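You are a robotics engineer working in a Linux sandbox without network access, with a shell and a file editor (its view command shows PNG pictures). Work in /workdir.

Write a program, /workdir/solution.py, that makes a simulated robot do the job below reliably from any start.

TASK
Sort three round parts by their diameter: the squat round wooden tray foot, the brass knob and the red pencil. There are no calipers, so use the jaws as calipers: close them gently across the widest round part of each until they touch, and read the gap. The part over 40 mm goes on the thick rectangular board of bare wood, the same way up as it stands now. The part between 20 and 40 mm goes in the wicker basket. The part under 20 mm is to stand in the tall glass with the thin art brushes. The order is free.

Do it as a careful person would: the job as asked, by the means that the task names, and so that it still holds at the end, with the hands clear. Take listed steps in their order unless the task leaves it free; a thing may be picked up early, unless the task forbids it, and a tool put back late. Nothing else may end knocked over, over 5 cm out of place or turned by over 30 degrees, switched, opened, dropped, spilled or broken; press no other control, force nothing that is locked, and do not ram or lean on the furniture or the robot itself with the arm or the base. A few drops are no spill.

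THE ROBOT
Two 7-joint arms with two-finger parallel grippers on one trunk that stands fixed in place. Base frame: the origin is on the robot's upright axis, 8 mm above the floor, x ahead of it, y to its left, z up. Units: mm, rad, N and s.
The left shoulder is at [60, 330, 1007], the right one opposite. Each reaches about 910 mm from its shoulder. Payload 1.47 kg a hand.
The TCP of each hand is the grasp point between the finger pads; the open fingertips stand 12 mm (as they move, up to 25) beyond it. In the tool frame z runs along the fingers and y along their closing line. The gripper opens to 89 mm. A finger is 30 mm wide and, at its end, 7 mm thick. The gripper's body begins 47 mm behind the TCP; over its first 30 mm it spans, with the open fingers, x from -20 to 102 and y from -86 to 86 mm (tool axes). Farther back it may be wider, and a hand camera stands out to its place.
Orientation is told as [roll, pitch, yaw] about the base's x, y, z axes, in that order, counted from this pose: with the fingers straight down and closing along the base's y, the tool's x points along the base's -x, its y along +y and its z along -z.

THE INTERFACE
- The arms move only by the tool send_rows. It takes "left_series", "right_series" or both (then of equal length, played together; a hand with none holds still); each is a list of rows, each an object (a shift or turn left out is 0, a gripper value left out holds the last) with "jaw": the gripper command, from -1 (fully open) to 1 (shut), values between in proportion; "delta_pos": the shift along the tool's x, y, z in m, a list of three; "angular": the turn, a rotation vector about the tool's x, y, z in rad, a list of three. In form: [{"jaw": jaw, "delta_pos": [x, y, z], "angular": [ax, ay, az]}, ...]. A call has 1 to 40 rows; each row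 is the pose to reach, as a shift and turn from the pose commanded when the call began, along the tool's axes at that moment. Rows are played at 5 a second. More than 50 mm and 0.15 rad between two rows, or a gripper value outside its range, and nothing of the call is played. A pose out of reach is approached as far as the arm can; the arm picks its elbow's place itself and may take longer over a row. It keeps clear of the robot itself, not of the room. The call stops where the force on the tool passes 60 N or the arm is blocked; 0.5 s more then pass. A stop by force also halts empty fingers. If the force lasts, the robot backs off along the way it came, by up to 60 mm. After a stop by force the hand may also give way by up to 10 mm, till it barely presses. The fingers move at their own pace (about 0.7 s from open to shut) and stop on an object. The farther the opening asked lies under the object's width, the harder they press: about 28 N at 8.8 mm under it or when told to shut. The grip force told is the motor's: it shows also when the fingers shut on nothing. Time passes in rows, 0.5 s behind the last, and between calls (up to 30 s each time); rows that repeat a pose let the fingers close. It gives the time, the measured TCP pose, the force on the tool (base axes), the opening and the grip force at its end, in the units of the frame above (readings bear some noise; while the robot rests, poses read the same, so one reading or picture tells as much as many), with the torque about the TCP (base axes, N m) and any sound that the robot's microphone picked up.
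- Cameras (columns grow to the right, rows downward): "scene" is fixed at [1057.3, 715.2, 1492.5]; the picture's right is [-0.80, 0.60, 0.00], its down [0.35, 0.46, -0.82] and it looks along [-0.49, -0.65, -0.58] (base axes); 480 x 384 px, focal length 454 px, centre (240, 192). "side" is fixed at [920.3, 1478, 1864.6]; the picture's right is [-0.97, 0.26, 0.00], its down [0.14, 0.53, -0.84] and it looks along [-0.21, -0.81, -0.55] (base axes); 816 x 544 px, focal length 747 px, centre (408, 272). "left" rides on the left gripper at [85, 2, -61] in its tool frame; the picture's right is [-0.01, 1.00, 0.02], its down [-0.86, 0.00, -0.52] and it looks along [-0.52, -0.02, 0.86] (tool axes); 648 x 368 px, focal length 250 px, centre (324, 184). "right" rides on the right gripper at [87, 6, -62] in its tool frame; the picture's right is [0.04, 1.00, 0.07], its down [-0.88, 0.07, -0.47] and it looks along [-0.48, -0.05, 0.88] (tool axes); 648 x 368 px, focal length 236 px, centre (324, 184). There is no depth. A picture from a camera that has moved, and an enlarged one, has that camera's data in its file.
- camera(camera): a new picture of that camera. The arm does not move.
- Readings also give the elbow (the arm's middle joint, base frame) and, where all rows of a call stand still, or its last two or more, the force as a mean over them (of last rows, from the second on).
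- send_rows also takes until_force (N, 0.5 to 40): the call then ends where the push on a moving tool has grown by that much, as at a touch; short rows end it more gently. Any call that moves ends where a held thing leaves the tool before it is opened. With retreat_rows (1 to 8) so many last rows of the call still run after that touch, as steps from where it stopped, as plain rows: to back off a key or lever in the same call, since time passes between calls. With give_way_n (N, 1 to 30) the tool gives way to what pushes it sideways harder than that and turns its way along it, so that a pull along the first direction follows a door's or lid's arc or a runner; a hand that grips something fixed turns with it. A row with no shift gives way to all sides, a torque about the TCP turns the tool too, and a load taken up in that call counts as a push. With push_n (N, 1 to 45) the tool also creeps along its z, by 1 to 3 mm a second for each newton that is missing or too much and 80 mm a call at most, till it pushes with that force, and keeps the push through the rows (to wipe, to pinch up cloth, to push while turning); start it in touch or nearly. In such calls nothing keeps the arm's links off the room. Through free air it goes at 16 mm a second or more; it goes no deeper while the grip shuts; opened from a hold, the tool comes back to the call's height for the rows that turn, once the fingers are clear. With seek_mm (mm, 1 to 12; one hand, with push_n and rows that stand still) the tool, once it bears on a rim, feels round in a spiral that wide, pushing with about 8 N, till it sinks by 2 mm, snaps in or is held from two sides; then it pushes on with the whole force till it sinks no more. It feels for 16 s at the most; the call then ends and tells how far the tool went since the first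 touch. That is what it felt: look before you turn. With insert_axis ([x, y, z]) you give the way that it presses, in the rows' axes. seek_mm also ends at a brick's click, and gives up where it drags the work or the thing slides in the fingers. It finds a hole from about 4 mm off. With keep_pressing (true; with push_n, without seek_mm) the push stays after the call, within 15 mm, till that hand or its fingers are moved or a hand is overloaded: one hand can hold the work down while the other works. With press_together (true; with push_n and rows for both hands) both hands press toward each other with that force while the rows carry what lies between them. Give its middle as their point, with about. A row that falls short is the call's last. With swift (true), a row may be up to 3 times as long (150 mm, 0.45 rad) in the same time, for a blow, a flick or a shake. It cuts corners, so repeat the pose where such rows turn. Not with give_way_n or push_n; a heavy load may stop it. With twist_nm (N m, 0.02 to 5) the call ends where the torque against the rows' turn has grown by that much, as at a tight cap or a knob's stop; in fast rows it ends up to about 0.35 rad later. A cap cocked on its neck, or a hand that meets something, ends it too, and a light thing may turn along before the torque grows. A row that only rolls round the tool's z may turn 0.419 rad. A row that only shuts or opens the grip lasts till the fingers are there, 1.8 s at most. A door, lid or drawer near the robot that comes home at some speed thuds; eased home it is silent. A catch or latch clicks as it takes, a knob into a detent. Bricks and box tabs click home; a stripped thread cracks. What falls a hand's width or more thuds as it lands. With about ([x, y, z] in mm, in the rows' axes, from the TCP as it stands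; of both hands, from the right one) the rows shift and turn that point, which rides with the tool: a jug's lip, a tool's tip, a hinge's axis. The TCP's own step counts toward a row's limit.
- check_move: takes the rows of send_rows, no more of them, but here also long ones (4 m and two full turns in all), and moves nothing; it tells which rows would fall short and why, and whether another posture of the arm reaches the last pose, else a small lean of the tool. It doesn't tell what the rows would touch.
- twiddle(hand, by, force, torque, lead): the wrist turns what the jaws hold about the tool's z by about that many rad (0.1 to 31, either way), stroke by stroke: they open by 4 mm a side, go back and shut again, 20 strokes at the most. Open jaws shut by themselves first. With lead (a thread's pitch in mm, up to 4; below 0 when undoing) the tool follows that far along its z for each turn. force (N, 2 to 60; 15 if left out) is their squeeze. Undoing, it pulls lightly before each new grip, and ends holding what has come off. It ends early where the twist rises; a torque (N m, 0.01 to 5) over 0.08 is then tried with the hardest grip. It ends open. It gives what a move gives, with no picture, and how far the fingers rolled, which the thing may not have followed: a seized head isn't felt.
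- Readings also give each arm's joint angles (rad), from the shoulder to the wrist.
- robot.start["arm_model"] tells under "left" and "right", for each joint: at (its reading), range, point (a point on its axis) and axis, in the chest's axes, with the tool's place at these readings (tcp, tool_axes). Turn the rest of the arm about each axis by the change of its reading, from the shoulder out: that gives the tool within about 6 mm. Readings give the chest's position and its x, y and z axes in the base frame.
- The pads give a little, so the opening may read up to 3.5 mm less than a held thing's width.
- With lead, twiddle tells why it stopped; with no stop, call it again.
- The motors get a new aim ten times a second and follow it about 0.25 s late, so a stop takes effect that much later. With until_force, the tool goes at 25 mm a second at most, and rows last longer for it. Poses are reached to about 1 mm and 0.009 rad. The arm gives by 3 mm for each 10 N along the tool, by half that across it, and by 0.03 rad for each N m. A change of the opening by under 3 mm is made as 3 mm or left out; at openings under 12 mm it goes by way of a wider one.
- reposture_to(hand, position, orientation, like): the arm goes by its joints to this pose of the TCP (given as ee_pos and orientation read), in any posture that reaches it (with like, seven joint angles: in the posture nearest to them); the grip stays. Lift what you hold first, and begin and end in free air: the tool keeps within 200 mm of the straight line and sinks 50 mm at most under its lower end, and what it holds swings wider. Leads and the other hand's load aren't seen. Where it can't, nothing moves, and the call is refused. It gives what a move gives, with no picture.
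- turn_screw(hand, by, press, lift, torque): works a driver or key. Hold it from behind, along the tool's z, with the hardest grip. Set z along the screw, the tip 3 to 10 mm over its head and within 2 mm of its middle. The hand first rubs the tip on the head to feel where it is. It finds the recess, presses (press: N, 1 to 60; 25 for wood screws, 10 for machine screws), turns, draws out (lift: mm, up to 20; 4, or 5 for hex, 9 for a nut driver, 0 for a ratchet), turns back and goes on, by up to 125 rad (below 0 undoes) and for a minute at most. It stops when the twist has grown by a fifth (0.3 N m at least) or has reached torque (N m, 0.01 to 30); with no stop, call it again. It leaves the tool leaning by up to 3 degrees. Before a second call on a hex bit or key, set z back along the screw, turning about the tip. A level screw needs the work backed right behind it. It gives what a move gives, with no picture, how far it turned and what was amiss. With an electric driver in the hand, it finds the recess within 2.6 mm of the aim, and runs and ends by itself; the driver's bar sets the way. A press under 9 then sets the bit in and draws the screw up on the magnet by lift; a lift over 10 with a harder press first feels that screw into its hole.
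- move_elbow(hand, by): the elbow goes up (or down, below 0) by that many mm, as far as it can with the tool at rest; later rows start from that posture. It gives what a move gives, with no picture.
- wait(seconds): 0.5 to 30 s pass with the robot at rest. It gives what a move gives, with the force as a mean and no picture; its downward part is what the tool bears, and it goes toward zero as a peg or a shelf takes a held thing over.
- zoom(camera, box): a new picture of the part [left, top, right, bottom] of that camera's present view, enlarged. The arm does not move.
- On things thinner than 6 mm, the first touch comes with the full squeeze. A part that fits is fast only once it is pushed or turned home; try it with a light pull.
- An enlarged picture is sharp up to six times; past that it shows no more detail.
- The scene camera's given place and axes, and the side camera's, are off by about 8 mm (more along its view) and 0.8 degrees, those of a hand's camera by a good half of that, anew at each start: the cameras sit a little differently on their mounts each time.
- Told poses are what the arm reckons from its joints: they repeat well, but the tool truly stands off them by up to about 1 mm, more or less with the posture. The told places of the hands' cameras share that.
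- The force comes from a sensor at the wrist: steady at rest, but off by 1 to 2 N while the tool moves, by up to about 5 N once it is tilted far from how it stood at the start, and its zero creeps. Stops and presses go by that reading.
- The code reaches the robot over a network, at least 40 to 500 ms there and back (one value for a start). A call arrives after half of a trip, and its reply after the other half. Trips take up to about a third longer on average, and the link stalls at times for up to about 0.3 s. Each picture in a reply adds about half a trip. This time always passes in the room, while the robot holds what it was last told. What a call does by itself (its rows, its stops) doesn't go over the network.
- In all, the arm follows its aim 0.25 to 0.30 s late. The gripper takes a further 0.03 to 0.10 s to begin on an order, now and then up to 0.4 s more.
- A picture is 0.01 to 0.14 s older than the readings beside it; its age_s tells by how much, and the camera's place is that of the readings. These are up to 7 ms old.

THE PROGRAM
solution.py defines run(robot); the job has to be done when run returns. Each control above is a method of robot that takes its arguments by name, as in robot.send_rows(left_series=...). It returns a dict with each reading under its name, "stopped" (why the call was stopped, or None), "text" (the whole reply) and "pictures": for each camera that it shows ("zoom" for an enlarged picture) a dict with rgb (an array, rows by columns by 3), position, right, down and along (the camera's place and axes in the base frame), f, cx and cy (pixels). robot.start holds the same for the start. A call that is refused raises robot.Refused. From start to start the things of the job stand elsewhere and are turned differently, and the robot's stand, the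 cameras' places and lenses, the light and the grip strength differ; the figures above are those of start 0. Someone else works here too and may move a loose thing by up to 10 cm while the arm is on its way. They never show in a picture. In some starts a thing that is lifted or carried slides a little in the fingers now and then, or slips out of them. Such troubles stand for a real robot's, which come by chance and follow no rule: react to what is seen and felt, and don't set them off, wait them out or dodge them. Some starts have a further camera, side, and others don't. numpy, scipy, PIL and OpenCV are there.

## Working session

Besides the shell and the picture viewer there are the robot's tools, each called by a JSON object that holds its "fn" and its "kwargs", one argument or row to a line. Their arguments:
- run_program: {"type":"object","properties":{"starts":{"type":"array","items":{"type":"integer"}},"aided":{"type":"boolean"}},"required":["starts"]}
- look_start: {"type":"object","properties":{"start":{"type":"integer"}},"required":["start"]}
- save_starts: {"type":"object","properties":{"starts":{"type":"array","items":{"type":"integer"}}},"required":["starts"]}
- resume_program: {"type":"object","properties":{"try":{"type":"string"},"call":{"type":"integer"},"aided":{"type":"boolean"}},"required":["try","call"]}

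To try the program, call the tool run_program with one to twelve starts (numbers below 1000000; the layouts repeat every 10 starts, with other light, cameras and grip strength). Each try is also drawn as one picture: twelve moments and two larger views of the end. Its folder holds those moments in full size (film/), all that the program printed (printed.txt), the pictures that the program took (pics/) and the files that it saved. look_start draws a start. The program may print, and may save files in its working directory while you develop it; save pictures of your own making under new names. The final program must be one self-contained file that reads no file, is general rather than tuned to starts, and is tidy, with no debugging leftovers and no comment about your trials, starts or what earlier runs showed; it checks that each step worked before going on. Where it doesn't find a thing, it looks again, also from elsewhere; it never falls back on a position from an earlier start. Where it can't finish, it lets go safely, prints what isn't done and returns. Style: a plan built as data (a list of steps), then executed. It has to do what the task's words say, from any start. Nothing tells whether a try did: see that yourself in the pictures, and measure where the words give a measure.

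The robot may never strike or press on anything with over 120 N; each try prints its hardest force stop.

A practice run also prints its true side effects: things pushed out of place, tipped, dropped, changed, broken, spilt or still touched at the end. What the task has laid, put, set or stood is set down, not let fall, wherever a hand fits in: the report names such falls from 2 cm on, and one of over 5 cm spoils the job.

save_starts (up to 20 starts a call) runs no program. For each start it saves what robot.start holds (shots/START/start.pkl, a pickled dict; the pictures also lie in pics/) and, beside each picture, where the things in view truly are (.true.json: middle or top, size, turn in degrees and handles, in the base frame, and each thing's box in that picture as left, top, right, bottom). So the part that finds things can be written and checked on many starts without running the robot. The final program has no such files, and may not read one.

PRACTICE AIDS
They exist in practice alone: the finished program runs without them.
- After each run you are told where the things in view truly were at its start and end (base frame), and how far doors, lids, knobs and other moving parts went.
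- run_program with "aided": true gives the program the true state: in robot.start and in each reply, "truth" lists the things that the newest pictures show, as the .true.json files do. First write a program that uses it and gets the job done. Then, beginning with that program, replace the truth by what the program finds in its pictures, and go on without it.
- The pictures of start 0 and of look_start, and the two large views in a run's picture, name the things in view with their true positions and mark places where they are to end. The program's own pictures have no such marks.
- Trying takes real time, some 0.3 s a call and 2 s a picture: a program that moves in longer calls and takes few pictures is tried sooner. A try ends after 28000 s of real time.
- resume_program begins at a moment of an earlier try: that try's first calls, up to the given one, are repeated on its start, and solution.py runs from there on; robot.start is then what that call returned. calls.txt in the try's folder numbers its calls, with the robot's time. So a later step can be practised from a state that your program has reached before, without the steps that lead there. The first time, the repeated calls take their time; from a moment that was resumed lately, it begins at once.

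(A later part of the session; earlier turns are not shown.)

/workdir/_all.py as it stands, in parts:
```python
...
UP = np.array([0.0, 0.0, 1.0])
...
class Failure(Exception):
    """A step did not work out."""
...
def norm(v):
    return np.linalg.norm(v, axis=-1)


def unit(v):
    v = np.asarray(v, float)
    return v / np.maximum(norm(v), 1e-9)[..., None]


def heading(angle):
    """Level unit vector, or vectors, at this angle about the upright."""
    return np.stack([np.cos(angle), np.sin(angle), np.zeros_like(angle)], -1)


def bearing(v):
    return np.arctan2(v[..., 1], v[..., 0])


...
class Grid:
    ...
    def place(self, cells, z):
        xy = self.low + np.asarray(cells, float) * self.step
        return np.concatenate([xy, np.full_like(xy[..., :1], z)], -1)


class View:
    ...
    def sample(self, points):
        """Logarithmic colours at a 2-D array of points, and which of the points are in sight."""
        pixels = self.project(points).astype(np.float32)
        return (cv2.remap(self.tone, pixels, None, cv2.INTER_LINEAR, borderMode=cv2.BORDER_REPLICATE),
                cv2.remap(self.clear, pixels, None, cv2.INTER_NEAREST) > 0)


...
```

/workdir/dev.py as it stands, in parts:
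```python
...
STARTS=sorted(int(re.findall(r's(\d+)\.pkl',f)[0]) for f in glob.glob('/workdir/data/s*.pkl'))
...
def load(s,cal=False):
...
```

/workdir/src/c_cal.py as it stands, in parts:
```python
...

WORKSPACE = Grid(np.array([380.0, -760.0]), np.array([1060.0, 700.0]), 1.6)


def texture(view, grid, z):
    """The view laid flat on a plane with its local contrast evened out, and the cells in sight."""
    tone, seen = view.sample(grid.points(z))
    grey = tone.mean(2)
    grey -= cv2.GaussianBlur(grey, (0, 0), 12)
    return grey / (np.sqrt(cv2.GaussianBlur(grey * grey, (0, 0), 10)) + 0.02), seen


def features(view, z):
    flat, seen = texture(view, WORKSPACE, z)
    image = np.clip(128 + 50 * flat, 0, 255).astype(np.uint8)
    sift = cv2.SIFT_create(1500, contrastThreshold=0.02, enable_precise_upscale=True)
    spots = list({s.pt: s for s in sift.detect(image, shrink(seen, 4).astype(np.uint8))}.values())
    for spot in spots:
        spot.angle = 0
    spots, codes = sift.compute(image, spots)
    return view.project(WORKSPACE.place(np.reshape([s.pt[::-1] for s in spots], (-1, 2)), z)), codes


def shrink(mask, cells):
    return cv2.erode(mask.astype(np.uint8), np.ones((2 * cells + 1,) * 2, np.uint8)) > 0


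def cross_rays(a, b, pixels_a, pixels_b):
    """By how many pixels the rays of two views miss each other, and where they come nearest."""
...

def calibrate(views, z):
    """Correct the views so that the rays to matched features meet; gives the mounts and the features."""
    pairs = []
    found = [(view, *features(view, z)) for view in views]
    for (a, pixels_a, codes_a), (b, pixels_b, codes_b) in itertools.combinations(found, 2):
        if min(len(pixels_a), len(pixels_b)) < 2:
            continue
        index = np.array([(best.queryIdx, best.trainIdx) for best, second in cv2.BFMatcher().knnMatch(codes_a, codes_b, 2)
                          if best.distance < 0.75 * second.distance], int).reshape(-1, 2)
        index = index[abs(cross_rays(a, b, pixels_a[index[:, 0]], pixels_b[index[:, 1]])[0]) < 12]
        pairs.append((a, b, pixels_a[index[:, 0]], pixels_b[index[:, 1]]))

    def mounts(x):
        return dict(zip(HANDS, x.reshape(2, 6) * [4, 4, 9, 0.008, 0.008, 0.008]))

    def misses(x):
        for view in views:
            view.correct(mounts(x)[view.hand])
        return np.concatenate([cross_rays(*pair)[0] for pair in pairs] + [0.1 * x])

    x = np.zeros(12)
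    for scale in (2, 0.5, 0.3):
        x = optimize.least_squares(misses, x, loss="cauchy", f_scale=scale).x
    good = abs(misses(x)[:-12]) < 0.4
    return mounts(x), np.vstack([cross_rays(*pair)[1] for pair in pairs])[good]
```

View /workdir/v/a.png

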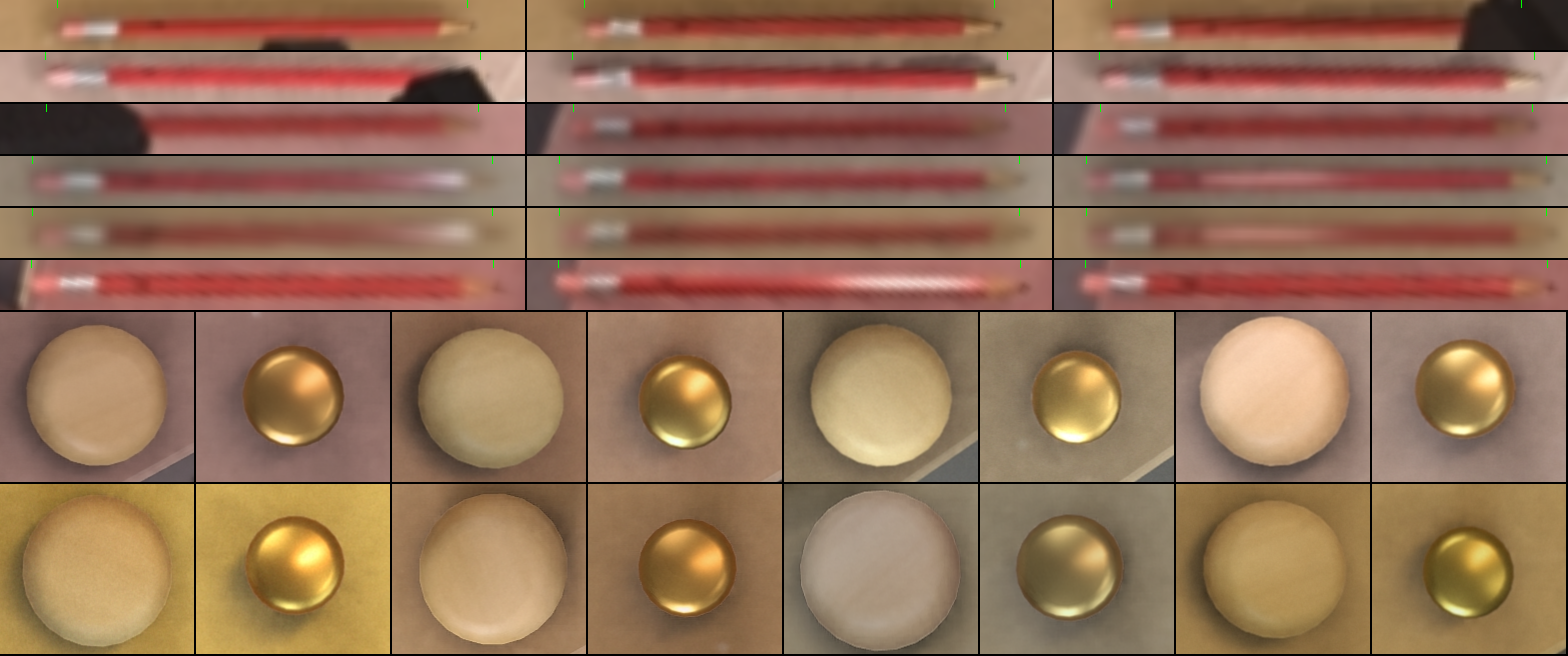

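```bash
cd /workdir; python3 - <<'E'
s=open('src/c_cal.py').read()
s=s.replace('''    good = abs(misses(x)[:-12]) < 0.4
    return mounts(x), np.vstack([cross_rays(*pair)[1] for pair in pairs])[good]
''','''    if (abs(misses(x)) < 0.4).sum() < 100:
        raise Failure("the hand cameras show too little to check their mounts")
    return mounts(x)


def bench_height(views):
    """The height at which the views, laid flat, agree over the largest area."""
    def agreement(z, step):
        points = replace(WORKSPACE, step=step).points(z)
        flats = [texture(view, points, 2, 0.002) for view in views]
        count = sum(seen.astype(int) for _, seen in flats)
        products = sum(flat for flat, _ in flats) ** 2 - sum(flat ** 2 for flat, _ in flats)
        return (products / np.maximum(count * (count - 1), 12)).mean()

    rough = max(USUAL_BENCH + np.arange(-70, 71, 7), key=lambda z: agreement(z, 6))
    return float(max(rough + np.arange(-9, 7), key=lambda z: agreement(z, 3)))
''')
s=s.replace("; gives the mounts and the features.","; gives each mount's error.")
a=s.index('def texture'); b=s.index('def features')
s=s[:a]+'''def blur(image, cells):
    return cv2.GaussianBlur(image.astype(np.float32), (0, 0), cells)


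def disc(cells):
    return cv2.getStructuringElement(cv2.MORPH_ELLIPSE, (2 * cells + 1,) * 2)


def shrink(mask, cells):
    return cv2.erode(mask.astype(np.uint8), disc(cells)) > 0


def grow(mask, cells):
    return cv2.dilate(mask.astype(np.uint8), disc(cells)) > 0


def texture(view, points, cells, noise):
    """Brightness at the points with its local contrast evened out, and which points are in sight."""
    tone, seen = view.sample(points)
    grey = tone.mean(2) - blur(tone.mean(2), cells)
    return seen * grey / (np.sqrt(blur(grey * grey, cells + 2)) + noise), seen


'''+s[b:]
s=s.replace('''def shrink(mask, cells):
    return cv2.erode(mask.astype(np.uint8), np.ones((2 * cells + 1,) * 2, np.uint8)) > 0


''','')
s=s.replace("texture(view, WORKSPACE, z)","texture(view, WORKSPACE.points(USUAL_BENCH), 10, 0.02)").replace("def features(view, z)","def features(view)").replace("(-1, 2)), z))","(-1, 2)), USUAL_BENCH))").replace("def calibrate(views, z)","def calibrate(views)").replace("features(view, z)","features(view)")
s=s.replace("700.0]), 1.6)\n","700.0]), 1.6)\nUSUAL_BENCH = 800.0\n")
open('src/c_cal.py','w').write(s)
E
cat > src/d_find.py <<'E'
# ---------------------------------------------------------------- finding the things

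@dataclass
class Thing:
    """What is known of a thing; pos is the middle of its underside."""
    name: str
    pos: np.ndarray
    radius: float
    height: float
    length: float = 0.0
    yaw: float = 0.0
    score: float = 0.0

    @property
    def axis(self):
        return heading(self.yaw)

    @property
    def top(self):
        return self.pos + self.height * UP


AROUND = heading(np.linspace(0, 2 * np.pi, 48, endpoint=False))


def outline(thing, view):
    """Points round the thing's outline in this view, in order."""
    if thing.name in ("foot", "knob"):
        rounding = 0.5 * thing.radius
        middle = thing.top - rounding * UP
        ray = unit(middle - view.eye.pos)
        normals = unit(AROUND - np.outer(AROUND @ ray, ray))
        return middle + rounding * normals + (thing.radius - rounding) * unit(normals * [1, 1, 0])
    if thing.name == "board":
        corners = np.array([(1, 1), (-1, 1), (-1, -1), (1, -1), (1, 1)]) * (thing.length / 2, thing.radius)
        edge = np.vstack([np.linspace(a, b, 18, endpoint=False) for a, b in itertools.pairwise(corners)])
        return thing.top + edge @ [thing.axis, np.cross(UP, thing.axis)]
    count = 160 if thing.name == "basket" else 72
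    return thing.top + thing.radius * heading(np.linspace(0, 2 * np.pi, count, endpoint=False))


def steepness(view, points):
    """Weight of a view for these points: views from straight above count the most."""
    return unit(view.eye.pos - points)[..., 2] ** 2


def outline_evidence(thing, view, faint):
    """How plainly the outline shows at each of its points, from -1 to 1, and which are in sight."""
    points = outline(thing, view)
    rays = points - view.eye.pos
    along = unit(np.roll(points, -1, 0) - np.roll(points, 1, 0))
    out = unit(np.cross(rays, along))
    if thing.name == "basket":
        tone, seen = view.sample(points + np.array([-12, -8, -4, 4, 8, 12])[:, None, None] * out)
        step = tone[3:].mean(0) - tone[:3].mean(0)
        strength = 2 * step[:, 1] - step[:, 0]
        return strength / (abs(strength) + 2 * faint), seen.all(0)
    pixel = (rays @ view.eye.axes[:, 2:]) / view.f
    if thing.name == "glass":
        reach = 1.2 + 1.6 * pixel
        tone, seen = view.sample(np.array([points + reach * out, points - reach * out, points]))
        strength = (tone[:2] - tone[2]).mean(2).min(0)
        return strength / (abs(strength) + faint), seen.all(0)
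    tone, seen = view.sample(points + 1.3 * pixel * np.array([out, -out, along, -along]))
    across, lengthwise = norm(tone[0] - tone[1]), norm(tone[2] - tone[3])
    return (across - lengthwise) / (across + lengthwise + faint), seen.all(0)


def outline_score(thing, views, faint=0.06):
    total = weight = 0.0
    for view in views:
        evidence, seen = outline_evidence(thing, view, faint)
        total += steepness(view, thing.top) * (evidence * seen).mean()
        weight += steepness(view, thing.top) * max(seen.mean(), 0.4 / len(views))
    return total / weight


def refine(thing, views, shift=2.0, **steps):
    """Fit the thing's place, and the measures named in steps, to its outline in the views."""
    def changed(x):
        measures = {name: getattr(thing, name) + step * by for (name, step), by in zip(steps.items(), x[2:])}
        return replace(thing, pos=thing.pos + shift * np.r_[x[:2], 0], **measures)

    start = np.vstack([np.zeros(2 + len(steps)), np.eye(2 + len(steps))])
    fit = optimize.minimize(lambda x: -outline_score(changed(x), views, 0.25), start[0], method="Nelder-Mead",
                            options={"initial_simplex": start, "xatol": 0.05, "fatol": 1e-3, "maxfev": 250})
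    return replace(changed(fit.x), score=outline_score(changed(fit.x), views))


def edge_field(views, grid, z):
    """Edges that the views agree on at this height, as (cos, sin) of twice their normal's angle."""
    points = grid.points(z)
    total, weight = 0.0, 0.0
    for view in views:
        tone, seen = view.sample(points)
        dx, dy = cv2.Sobel(tone, -1, 0, 1, scale=0.25), cv2.Sobel(tone, -1, 1, 0, scale=0.25)
        xx, yy, xy = (np.einsum("ijk,ijk->ij", a, b) for a, b in ((dx, dx), (dy, dy), (dx, dy)))
        share = seen * cv2.resize(steepness(view, points[::8, ::8]), seen.shape[::-1]).astype(np.float32)
        total += np.array([xx - yy, 2 * xy]) * (share / (xx + yy + 0.06 ** 2))
        weight += share
    return total / np.maximum(weight, 0.2 * len(views))


def match_outline(edges, offsets, normals):
    """Mean edge agreement for an outline, given in cells from its middle, put at every cell."""
    half = int(abs(offsets).max()) + 2
    kernels = np.zeros((2, 2 * half + 1, 2 * half + 1), np.float32)
    for kernel, part in zip(kernels, (np.cos, np.sin)):
        np.add.at(kernel, tuple(np.round(offsets[:, :2] + half).astype(int).T), part(2 * normals) / len(normals))
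    return sum(cv2.filter2D(e, -1, k, borderType=cv2.BORDER_CONSTANT) for e, k in zip(edges, kernels))


def match_ring(edges, radius):
    angles = np.linspace(0, 2 * np.pi, 180, endpoint=False)
    return match_outline(edges, radius * heading(angles), angles)


def best_matches(grid, options, count):
    """The best separate places from pairs of a thing and its score map."""
    things, best, which = [], -np.inf, 0
    for thing, scores in options:
        which, best = np.where(scores > best, len(things), which), np.maximum(scores, best)
        things.append(thing)
    peaks = np.argwhere(best == ndimage.maximum_filter(best, int(40 / grid.step)))
    peaks = peaks[np.argsort(-best[tuple(peaks.T)])[:count]]
    return [replace(things[which[i, j]], pos=grid.place((i, j), things[0].pos[2]), score=best[i, j]) for i, j in peaks]


def flat_map(views, points):
    """The median colour of the points over the views, once these are evened out; NaN out of sight."""
    samples = [view.sample(points) for view in views]
    stack = np.array([np.where(seen[..., None], tone, np.nan) for tone, seen in samples])

    def median(values):
        count = np.isfinite(values).sum(0, keepdims=True)
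        return np.take_along_axis(np.sort(values, 0), np.r_[np.maximum(count - 1, 0) // 2, count // 2], 0).mean(0)

    casts = median((stack - median(stack))[:, ::3, ::3].reshape(len(views), -1, 3).swapaxes(0, 1))
    return median(stack - casts[:, None, None])


def face(thing, views):
    """How much the brightness varies over a round part's top, and how much yellower than pink it is."""
    spots = thing.top - 0.25 * thing.radius * UP + np.linspace(0.15, 0.7, 5)[:, None, None] * thing.radius * AROUND
    tones = [tone[seen] for tone, seen in (view.sample(spots) for view in views) if seen.mean() > 0.6]
    return np.median([(t[:, 1].std(), (t[:, 1] - t[:, 2]).mean()) for t in tones], 0) if tones else (np.nan, np.nan)


def find_foot(views, grid, z):
    edges = edge_field(views, grid, z + 14)
    options = ((Thing("foot", z * UP, r, 1.13 * r), match_ring(edges, r / grid.step)) for r in (21, 22.5, 24, 25.5))
    found = [refine(thing, views, radius=1, height=2) for thing in best_matches(grid, options, 5)]
    return found


def find_knob(views, grid, z):
    edges = edge_field(views, grid, z + 20)
    options = ((Thing("knob", z * UP, r, 27), match_ring(edges, r / grid.step)) for r in (13, 14.5, 16, 17.5))
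    found = [refine(thing, views, radius=1, height=2) for thing in best_matches(grid, options, 5)]
    return found


def find_board(views, grid, z):
    grid = replace(grid, step=3.0)
    edges = np.array([blur(e, 0.8) for e in edge_field(views, grid, z + 18)])

    def option(yaw, scale):
        thing = Thing("board", z * UP, 60 * scale, 18, 200 * scale, yaw)
        edge = outline(thing, None)
        along = np.roll(edge, -1, 0) - edge
        return thing, match_outline(edges, (edge + along / 2)[:, :2] / grid.step, bearing(along) + np.pi / 2)

    options = itertools.starmap(option, itertools.product(np.radians(np.arange(0, 180, 3)), (0.93, 1, 1.07)))
    return [refine(thing, views, radius=2, length=4, yaw=0.02, height=2) for thing in best_matches(grid, options, 3)]


def find_glass(views, grid, z):
    def options():
        for height in range(128, 181, 4):
            edges = edge_field(views, grid, z + height)
            for radius in (0.195 * height, 0.215 * height):
                yield Thing("glass", z * UP, radius, height), match_ring(edges, radius / grid.step)

    return [refine(thing, views, 1.0, radius=1, height=2) for thing in best_matches(grid, options(), 4)]


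def find_basket(views, grid, z):
    grid = replace(grid, step=3.0)
    points = grid.points(z + 50)
    busy = count = 0.0
    for view in views:
        tone, seen = view.sample(points)
        weave = blur(abs(tone[..., 0] - cv2.medianBlur(tone[..., 0].copy(), 5)) > 0.03, 2)
        busy, count = busy + seen * weave, count + seen
    busy = cv2.filter2D(busy / np.maximum(count, 0.4 * len(views)), -1, disc(36) / disc(36).sum(),
                        borderType=cv2.BORDER_CONSTANT)
    found = []
    for rough in best_matches(grid, [(Thing("basket", z * UP, 140, 85), busy)], 2):
        sizes = [refine(replace(rough, radius=radius), views, 12, radius=8, height=10) for radius in (125, 150)]
        found.append(max(sizes, key=lambda thing: thing.score))
    return found


E
cat > t4.py <<'E'
from dev import *
name=sys.argv[1]
for s in ([int(a) for a in sys.argv[2:]] or STARTS):
    V,T=load(s,1); t0=time.time(); V=V[2:]
    F=globals()['find_'+name](V,WORKSPACE,T['zest']); c=np.array(T[name]['centre'])
    def d(t): return f"r{t.radius:.1f} h{t.height:.1f} s{t.score:.2f} "+(str(np.array(face(t,V))) if name in('foot','knob') else '')
    good=[(i,t) for i,t in enumerate(F) if norm(t.pos[:2]-c[:2])<20]; bad=sorted([t for t in F if norm(t.pos[:2]-c[:2])>=20],key=lambda t:-t.score)
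    print(s,*( (good[0][0],(good[0][1].pos-c)[:2].round(1),d(good[0][1])) if good else ('MISSED',)),T[name]['size'][::2],'| next',d(bad[0]) if bad else '',bad[0].pos[:2].round() if bad else '','%.1fs'%(time.time()-t0))
E
(python3 t4.py foot > o1; python3 t4.py knob >> o1;  python3 t4.py basket >> o1) & (python3 t4.py glass >o2; python3 t4.py board >> o2); wait; cat o1 o2
```

```text
0 0 [-2.2  2. ] r21.2 h27.1 s0.63 [0.06 0.31] [46.0, 26.0] | next r15.8 h28.8 s0.57 [0.19 0.54] [560. 123.] 0.8s
1 0 [0.1 0.9] r21.6 h26.8 s0.67 [0.02 0.24] [46.0, 26.0] | next r18.1 h27.3 s0.59 [0.21 0.52] [578.  86.] 0.7s
2 0 [-0.3  0.1] r21.3 h27.5 s0.72 [0.02 0.28] [46.0, 26.0] | next r17.1 h21.9 s0.57 [0.22 0.55] [523.  75.] 0.7s
3 0 [-4.3  4.1] r19.6 h27.0 s0.62 [0.1  0.26] [46.0, 26.0] | next r17.0 h26.3 s0.54 [0.21 0.56] [642.  30.] 0.7s
4 0 [-2.6 -0.6] r20.0 h27.7 s0.66 [0.03 0.23] [46.0, 26.0] | next r16.3 h11.5 s0.56 [0.27 0.  ] [944. 549.] 0.7s
5 0 [-1.5  1.5] r21.4 h25.3 s0.72 [0.07 0.12] [46.0, 26.0] | next r14.0 h26.4 s0.53 [0.14 0.35] [531. 142.] 0.8s
6 0 [-4.8  0.9] r20.3 h26.9 s0.59 [0.08 0.21] [46.0, 26.0] | next r16.8 h26.1 s0.55 [0.19 0.54] [674.  88.] 0.7s
7 0 [-1.1  1.1] r21.5 h26.4 s0.69 [0.04 0.16] [46.0, 26.0] | next r17.7 h25.1 s0.52 [0.18 0.53] [524. 197.] 0.7s
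8 0 [-2.3  0.9] r20.7 h26.9 s0.69 [0.07 0.22] [46.0, 26.0] | next r15.6 h27.4 s0.52 [0.22 0.5 ] [569. 182.] 0.7s
9 0 [ 0.7 -1.1] r21.5 h26.0 s0.70 [0.03 0.23] [46.0, 26.0] | next r16.0 h26.6 s0.50 [0.2  0.46] [671. 142.] 0.7s
10 0 [-0.3  0. ] r21.5 h26.5 s0.52 [0.04 0.39] [46.0, 26.0] | next r15.9 h27.7 s0.62 [0.24 0.6 ] [560. 123.] 0.7s
11 0 [-2.9  3.1] r19.2 h27.6 s0.63 [0.06 0.24] [46.0, 26.0] | next r17.6 h28.4 s0.59 [0.16 0.47] [577.  86.] 0.6s
12 0 [0.6 0.3] r21.7 h26.9 s0.71 [0.03 0.24] [46.0, 26.0] | next r16.8 h22.6 s0.55 [0.17 0.56] [523.  75.] 0.7s
13 0 [-2.9  1.5] r19.6 h27.2 s0.61 [0.03 0.2 ] [46.0, 26.0] | next r17.4 h27.1 s0.51 [0.22 0.52] [641.  30.] 0.7s
14 0 [-0.3  1.2] r22.4 h25.0 s0.63 [0.08 0.28] [46.0, 26.0] | next r16.8 h26.0 s0.57 [0.17 0.64] [569. 199.] 0.6s
15 0 [-1.3  2.8] r20.6 h26.0 s0.67 [0.05 0.31] [46.0, 26.0] | next r14.7 h28.5 s0.52 [0.2  0.57] [531. 141.] 0.8s
16 0 [-3.4 -0.2] r20.5 h26.6 s0.57 [0.06 0.25] [46.0, 26.0] | next r16.8 h25.9 s0.55 [0.19 0.51] [675.  87.] 0.6s
17 0 [-1.2 -0.4] r22.2 h27.4 s0.67 [0.04 0.21] [46.0, 26.0] | next r17.4 h28.0 s0.52 [0.15 0.55] [524. 196.] 0.7s
18 0 [-1.8  0.5] r21.4 h26.7 s0.71 [0.07 0.23] [46.0, 26.0] | next r16.1 h25.6 s0.57 [0.17 0.63] [568. 182.] 0.7s
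19 0 [-1.   1.1] r21.6 h25.3 s0.65 [0.02 0.24] [46.0, 26.0] | next r14.9 h29.0 s0.54 [0.17 0.58] [670. 144.] 0.6s
20 0 [-0.5  0.9] r22.1 h26.9 s0.71 [0.03 0.25] [46.0, 26.0] | next r20.3 h22.2 s0.43 [0.19 0.53] [556. 124.] 0.6s
22 0 [0.2 0.7] r21.4 h26.0 s0.64 [0.03 0.34] [46.0, 26.0] | next r16.9 h23.2 s0.55 [0.17 0.49] [524.  75.] 0.7s
25 0 [-1.2  0.4] r20.6 h26.7 s0.69 [0.03 0.33] [46.0, 26.0] | next r16.7 h18.0 s0.41 [0.23 0.42] [531. 143.] 0.6s
28 0 [-1.3 -0.1] r21.1 h27.5 s0.68 [0.03 0.3 ] [46.0, 26.0] | next r16.9 h23.4 s0.54 [0.22 0.58] [569. 183.] 0.7s
0 1 [-0.1  1.3] r15.8 h28.7 s0.57 [0.19 0.54] [29.0, 29.0] | next r20.2 h27.7 s0.64 [0.06 0.31] [626. 226.] 0.6s
1 1 [0.6 0.2] r18.1 h27.2 s0.59 [0.21 0.52] [33.0, 28.0] | next r21.5 h26.8 s0.67 [0.02 0.24] [552.  28.] 0.7s
2 1 [0.6 0.5] r15.9 h28.1 s0.52 [0.22 0.56] [30.0, 27.0] | next r21.2 h27.3 s0.72 [0.02 0.28] [516. -83.] 0.6s
3 1 [-0.5  1. ] r17.0 h26.4 s0.54 [0.21 0.56] [31.0, 28.0] | next r19.6 h27.0 s0.62 [0.1  0.26] [554.  98.] 0.6s
4 1 [-1.7 -0.7] r17.7 h24.5 s0.56 [0.19 0.37] [32.0, 26.0] | next r20.0 h27.5 s0.65 [0.03 0.23] [540.  32.] 0.7s
5 1 [-0.3  0.8] r13.9 h26.2 s0.52 [0.14 0.35] [30.0, 25.0] | next r21.3 h25.2 s0.72 [0.07 0.12] [524.  42.] 0.6s
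6 0 [-2.6  1.6] r14.8 h29.3 s0.53 [0.18 0.53] [31.0, 26.0] | next r20.4 h26.9 s0.59 [0.08 0.21] [590. 185.] 0.6s
7 0 [-1.3  2.2] r14.7 h29.9 s0.51 [0.18 0.51] [32.0, 29.0] | next r21.5 h26.4 s0.69 [0.04 0.16] [614. 126.] 0.6s
8 1 [0.1 0.5] r15.6 h27.9 s0.53 [0.22 0.5 ] [30.0, 27.0] | next r20.8 h26.9 s0.69 [0.07 0.22] [654.  50.] 0.6s
9 1 [ 1.2 -0.3] r14.4 h29.5 s0.53 [0.18 0.46] [30.0, 28.0] | next r21.7 h26.0 s0.70 [0.03 0.23] [737.  49.] 0.6s
10 0 [-0.2  0.6] r15.8 h28.1 s0.62 [0.25 0.6 ] [29.0, 29.0] | next r20.0 h28.3 s0.52 [0.03 0.39] [627. 221.] 0.5s
11 1 [ 0.5 -0.3] r18.0 h28.0 s0.59 [0.16 0.46] [33.0, 28.0] | next r19.2 h27.4 s0.63 [0.06 0.24] [549.  30.] 0.6s
12 1 [0.4 0.4] r16.8 h23.0 s0.55 [0.17 0.56] [30.0, 27.0] | next r22.0 h26.7 s0.71 [0.03 0.24] [517. -83.] 0.6s
13 1 [-0.6  0.8] r17.6 h27.4 s0.51 [0.22 0.52] [31.0, 28.0] | next r19.6 h27.1 s0.61 [0.03 0.2 ] [555.  95.] 0.6s
14 1 [-1.2 -0.5] r16.7 h26.3 s0.56 [0.17 0.63] [32.0, 26.0] | next r19.9 h26.5 s0.65 [0.06 0.27] [541.  36.] 0.6s
15 0 [-0.7 -0.3] r15.0 h26.9 s0.53 [0.2  0.57] [30.0, 25.0] | next r20.6 h26.0 s0.67 [0.05 0.31] [525.  44.] 0.6s
16 0 [-1.8  0.3] r14.4 h29.7 s0.51 [0.17 0.51] [31.0, 26.0] | next r20.5 h26.9 s0.57 [0.06 0.25] [592. 184.] 0.6s
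17 1 [-0.1 -0.3] r17.3 h28.5 s0.52 [0.15 0.55] [32.0, 29.0] | next r22.1 h27.3 s0.67 [0.04 0.21] [614. 125.] 0.6s
18 0 [-0.8 -0.3] r16.2 h25.7 s0.57 [0.17 0.63] [30.0, 27.0] | next r21.1 h26.5 s0.70 [0.06 0.23] [654.  50.] 0.6s
19 0 [0.5 0.4] r14.9 h29.5 s0.54 [0.17 0.58] [30.0, 28.0] | next r21.6 h25.3 s0.65 [0.02 0.24] [735.  51.] 0.6s
20 1 [0.2 1.4] r14.0 h31.3 s0.51 [0.18 0.59] [29.0, 29.0] | next r21.9 h27.1 s0.71 [0.03 0.25] [628. 224.] 0.6s
22 1 [0.4 0.9] r17.1 h23.1 s0.55 [0.17 0.49] [30.0, 27.0] | next r21.4 h26.0 s0.64 [0.03 0.34] [516. -82.] 0.7s
25 1 [ 0.5 -0.4] r14.9 h27.9 s0.48 [0.22 0.41] [30.0, 25.0] | next r20.7 h26.7 s0.69 [0.03 0.32] [525.  41.] 0.6s
28 1 [-0.8  0.5] r15.2 h27.3 s0.54 [0.21 0.6 ] [30.0, 27.0] | next r21.0 h27.2 s0.68 [0.03 0.3 ] [655.  49.] 0.6s
0 0 [1.2 0.6] r136.5 h91.1 s0.85  [267.0, 97.0] | next r104.8 h111.7 s0.11  [761. 144.] 0.4s
1 MISSED [304.0, 98.0] | next r109.0 h97.3 s0.30  [ 602. -466.] 0.4s
2 MISSED [274.0, 93.0] | next r151.5 h42.6 s0.44  [ 599. -395.] 0.4s
3 0 [ 1.4 -0.4] r142.1 h79.7 s0.81  [276.0, 86.0] | next r141.8 h8.5 s0.24  [767. 195.] 0.6s
4 0 [-0.5  1. ] r135.6 h84.7 s0.80  [265.0, 92.0] | next r141.6 h83.6 s0.26  [982. 532.] 0.4s
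5 0 [ 0.  -0.2] r136.7 h80.2 s0.79  [266.0, 88.0] | next r118.9 h119.8 s0.17  [912. 342.] 0.4s
6 0 [1.8 2.3] r155.5 h92.0 s0.75  [308.0, 97.0] | next r145.8 h18.9 s0.14  [629. 118.] 0.5s
7 0 [ -5.9 -17.9] r144.2 h74.4 s0.42  [302.0, 85.0] | next r124.3 h89.9 s0.20  [915. 412.] 0.4s
8 0 [2.9 1.4] r152.6 h79.5 s0.82  [297.0, 88.0] | next r146.2 h92.5 s0.06  [555.  40.] 0.5s
9 0 [0.4 1.7] r142.4 h83.5 s0.80  [280.0, 89.0] | next r145.2 h28.0 s0.19  [803. -95.] 0.5s
10 0 [-0.4  0.9] r136.6 h89.3 s0.86  [267.0, 97.0] | next r132.4 h17.9 s0.25  [764. 228.] 0.4s
11 MISSED [304.0, 98.0] | next r128.3 h97.0 s0.34  [ 608. -446.] 0.4s
12 0 [1.3 0.8] r141.1 h84.0 s0.79  [274.0, 93.0] | next r122.0 h5.7 s0.27  [729. 121.] 0.7s
13 0 [-0.4 -0.5] r143.1 h77.4 s0.86  [276.0, 86.0] | next r131.1 h15.2 s0.21  [764. 220.] 0.5s
14 0 [1.7 0. ] r134.8 h88.3 s0.80  [265.0, 92.0] | next r141.9 h78.5 s0.22  [983. 547.] 0.4s
15 0 [2.1 0.1] r137.4 h78.0 s0.79  [266.0, 88.0] | next r163.9 h49.8 s0.20  [986. 355.] 0.4s
16 0 [ 0.7 -0.4] r157.3 h88.3 s0.80  [308.0, 97.0] | next r174.5 h33.1 s0.10  [590.  70.] 0.5s
17 MISSED [302.0, 85.0] | next r143.3 h76.7 s0.42  [ 665. -323.] 0.4s
18 0 [ 2.7 -1.1] r153.0 h78.9 s0.83  [297.0, 88.0] | next r119.7 h95.4 s0.16  [498. -57.] 0.4s
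19 0 [-0.8  2.6] r142.8 h81.3 s0.83  [280.0, 89.0] | next r148.7 h26.9 s0.25  [808. -93.] 0.5s
20 0 [-0.3  1.1] r135.2 h91.2 s0.78  [267.0, 97.0] | next r172.0 h28.4 s0.08  [761. 191.] 0.5s
22 0 [0.3 0.2] r141.7 h82.8 s0.79  [274.0, 93.0] | next r102.1 h5.8 s0.24  [745. 139.] 0.6s
25 0 [ 0.8 -0.6] r138.4 h78.0 s0.77  [266.0, 88.0] | next r151.6 h84.7 s0.16  [950. 309.] 0.4s
28 0 [ 1.6 -0. ] r153.0 h77.4 s0.78  [297.0, 88.0] | next r113.5 h97.7 s0.11  [502. -42.] 0.4s
0 0 [-0.2  1.1] r29.5 h141.5 s0.56  [61.0, 143.0] | next r21.7 h149.4 s-0.15  [437. 280.] 3.8s
1 0 [0.4 1. ] r32.7 h155.8 s0.31  [67.0, 158.0] | next r25.2 h125.0 s-0.03  [818. 288.] 3.6s
2 0 [-0.5  0.8] r33.2 h158.7 s0.46  [68.0, 160.0] | next r32.7 h174.4 s0.03  [478. 308.] 3.5s
3 0 [-0.4  0.5] r31.2 h149.5 s0.47  [65.0, 151.0] | next r22.1 h137.4 s-0.10  [ 428. -294.] 3.4s
4 0 [-0.9  0.2] r31.0 h148.1 s0.43  [64.0, 151.0] | next r36.4 h155.7 s0.13  [ 467. -317.] 3.5s
5 0 [-0. -0.] r30.8 h146.8 s0.42  [64.0, 149.0] | next r19.5 h137.3 s0.01  [547.   5.] 3.4s
6 0 [-1.6  0.1] r32.0 h153.9 s0.40  [66.0, 156.0] | next r14.4 h135.1 s-0.01  [ 443. -296.] 3.5s
7 0 [0.1 1.8] r31.4 h149.7 s0.47  [65.0, 152.0] | next r36.5 h175.9 s0.19  [ 461. -314.] 3.4s
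8 0 [0.3 0.7] r33.4 h159.6 s0.65  [69.0, 161.0] | next r35.5 h184.7 s0.20  [ 465. -322.] 3.5s
9 0 [ 0.9 -0.1] r33.0 h156.8 s0.40  [68.0, 160.0] | next r26.9 h130.7 s-0.08  [ 539. -406.] 3.5s
10 0 [-0.5  0.1] r29.3 h140.8 s0.54  [61.0, 143.0] | next r43.9 h153.3 s-0.17  [506. 308.] 3.4s
11 0 [-0.1 -0.2] r32.7 h156.4 s0.41  [67.0, 158.0] | next r23.9 h133.2 s-0.02  [437. 280.] 3.5s
12 0 [-0.5  0.3] r32.9 h157.1 s0.40  [68.0, 160.0] | next r16.1 h144.1 s-0.02  [ 431. -294.] 3.4s
13 0 [ 0. -0.] r31.3 h150.0 s0.50  [65.0, 151.0] | next r30.8 h182.7 s-0.10  [ 505. -418.] 3.2s
14 0 [0.4 0.6] r31.1 h148.5 s0.47  [64.0, 151.0] | next r30.1 h140.0 s-0.13  [759. 414.] 3.2s
15 0 [0.4 0.6] r30.8 h147.6 s0.48  [64.0, 149.0] | next r21.4 h128.7 s0.14  [ 432. -293.] 3.3s
16 0 [-0.7 -0.7] r32.1 h153.9 s0.53  [66.0, 156.0] | next r27.3 h146.1 s0.02  [ 553. -397.] 3.3s
17 0 [-0.6 -0.6] r31.5 h151.7 s0.50  [65.0, 152.0] | next r22.2 h139.2 s0.02  [ 430. -294.] 3.3s
18 0 [0.2 0.2] r33.4 h159.5 s0.63  [69.0, 161.0] | next r28.3 h137.5 s-0.10  [528.  -8.] 3.5s
19 0 [-0.2  0.9] r32.9 h157.3 s0.49  [68.0, 160.0] | next r25.5 h123.6 s-0.11  [ 613. -531.] 3.6s
20 0 [0.5 0.4] r29.5 h141.2 s0.47  [61.0, 143.0] | next r35.3 h183.2 s0.12  [472. 304.] 3.6s
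22 0 [-0.3  0.7] r33.0 h157.1 s0.39  [68.0, 160.0] | next r20.5 h128.3 s0.13  [535. -45.] 3.5s
25 0 [-0.1 -0.3] r30.9 h147.6 s0.36  [64.0, 149.0] | next r34.0 h181.9 s0.11  [ 469. -320.] 3.5s
28 0 [-0.   0.5] r33.3 h159.0 s0.59  [69.0, 161.0] | next r26.5 h111.4 s-0.03  [515. -39.] 3.8s
0 0 [-1.6  1.9] r60.3 h17.5 s0.69  [200.0, 18.0] | next r56.5 h0.9 s0.72  [832. 516.] 2.7s
1 0 [-0.6  0.4] r59.5 h16.9 s0.71  [200.0, 18.0] | next r56.5 h6.1 s0.74  [866. 271.] 2.5s
2 0 [-1.   1.7] r59.8 h17.3 s0.65  [200.0, 18.0] | next r56.0 h11.5 s0.50  [834. 353.] 2.6s
3 0 [-1.3  1.1] r61.2 h16.4 s0.63  [200.0, 18.0] | next r54.8 h9.1 s0.45  [802. 324.] 2.6s
4 0 [-1.6 -0.4] r59.7 h16.4 s0.71  [200.0, 18.0] | next r60.0 h12.0 s0.52  [809. 433.] 2.5s
5 0 [-1.  -0.7] r60.4 h16.9 s0.76  [200.0, 18.0] | next r55.4 h12.6 s0.50  [938. 354.] 2.5s
6 0 [-4.3  1.1] r60.3 h17.8 s0.71  [200.0, 18.0] | next r54.9 h8.0 s0.49  [959. 360.] 2.4s
7 0 [-1.4  1.6] r59.6 h17.0 s0.75  [200.0, 18.0] | next r55.6 h8.4 s0.49  [919. 441.] 2.5s
8 0 [-1.9  0.9] r60.1 h17.7 s0.78  [200.0, 18.0] | next r56.9 h16.0 s0.48  [885. 405.] 2.3s
9 0 [ 0.1 -0.9] r59.6 h17.0 s0.73  [200.0, 18.0] | next r55.2 h10.0 s0.55  [994. 264.] 2.5s
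10 0 [-1.  -0.2] r59.1 h18.0 s0.62  [200.0, 18.0] | next r56.1 h5.0 s0.59  [844. 519.] 2.6s
11 0 [-0.9  0.6] r60.7 h17.1 s0.66  [200.0, 18.0] | next r57.7 h4.5 s0.48  [850. 285.] 2.5s
12 0 [-0.9  0.3] r59.7 h16.5 s0.68  [200.0, 18.0] | next r54.8 h10.3 s0.48  [834. 351.] 2.6s
13 0 [ 0.1 -0.3] r58.7 h18.3 s0.62  [200.0, 18.0] | next r56.4 h3.9 s0.50  [827. 350.] 2.6s
14 0 [-2.5  0.8] r60.4 h16.2 s0.69  [200.0, 18.0] | next r58.8 h17.1 s0.50  [813. 428.] 2.4s
15 0 [-1.  1.] r59.9 h17.0 s0.71  [200.0, 18.0] | next r57.6 h14.7 s0.49  [925. 353.] 2.6s
16 0 [-2.9 -0. ] r59.3 h18.1 s0.73  [200.0, 18.0] | next r56.8 h4.2 s0.59  [957. 359.] 2.9s
17 0 [-1.1 -0.6] r60.1 h17.9 s0.77  [200.0, 18.0] | next r55.2 h4.0 s0.62  [908. 444.] 2.7s
18 0 [-2.3  0. ] r60.0 h17.5 s0.79  [200.0, 18.0] | next r55.2 h16.4 s0.42  [884. 403.] 2.5s
19 0 [-0.4  1.1] r58.9 h16.1 s0.65  [200.0, 18.0] | next r57.5 h2.2 s0.59  [997. 266.] 2.7s
20 0 [-0.4  0.4] r59.9 h18.0 s0.72  [200.0, 18.0] | next r57.0 h-1.0 s0.63  [832. 520.] 2.7s
22 0 [-0.1  1.1] r59.5 h16.7 s0.62  [200.0, 18.0] | next r56.7 h4.1 s0.68  [853. 352.] 2.6s
25 0 [ 0.4 -0.4] r59.6 h17.7 s0.76  [200.0, 18.0] | next r57.2 h4.2 s0.58  [938. 358.] 2.4s
28 0 [-1.1  0.4] r59.6 h17.1 s0.77  [200.0, 18.0] | next r55.9 h11.0 s0.45  [883. 410.] 2.4s
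```

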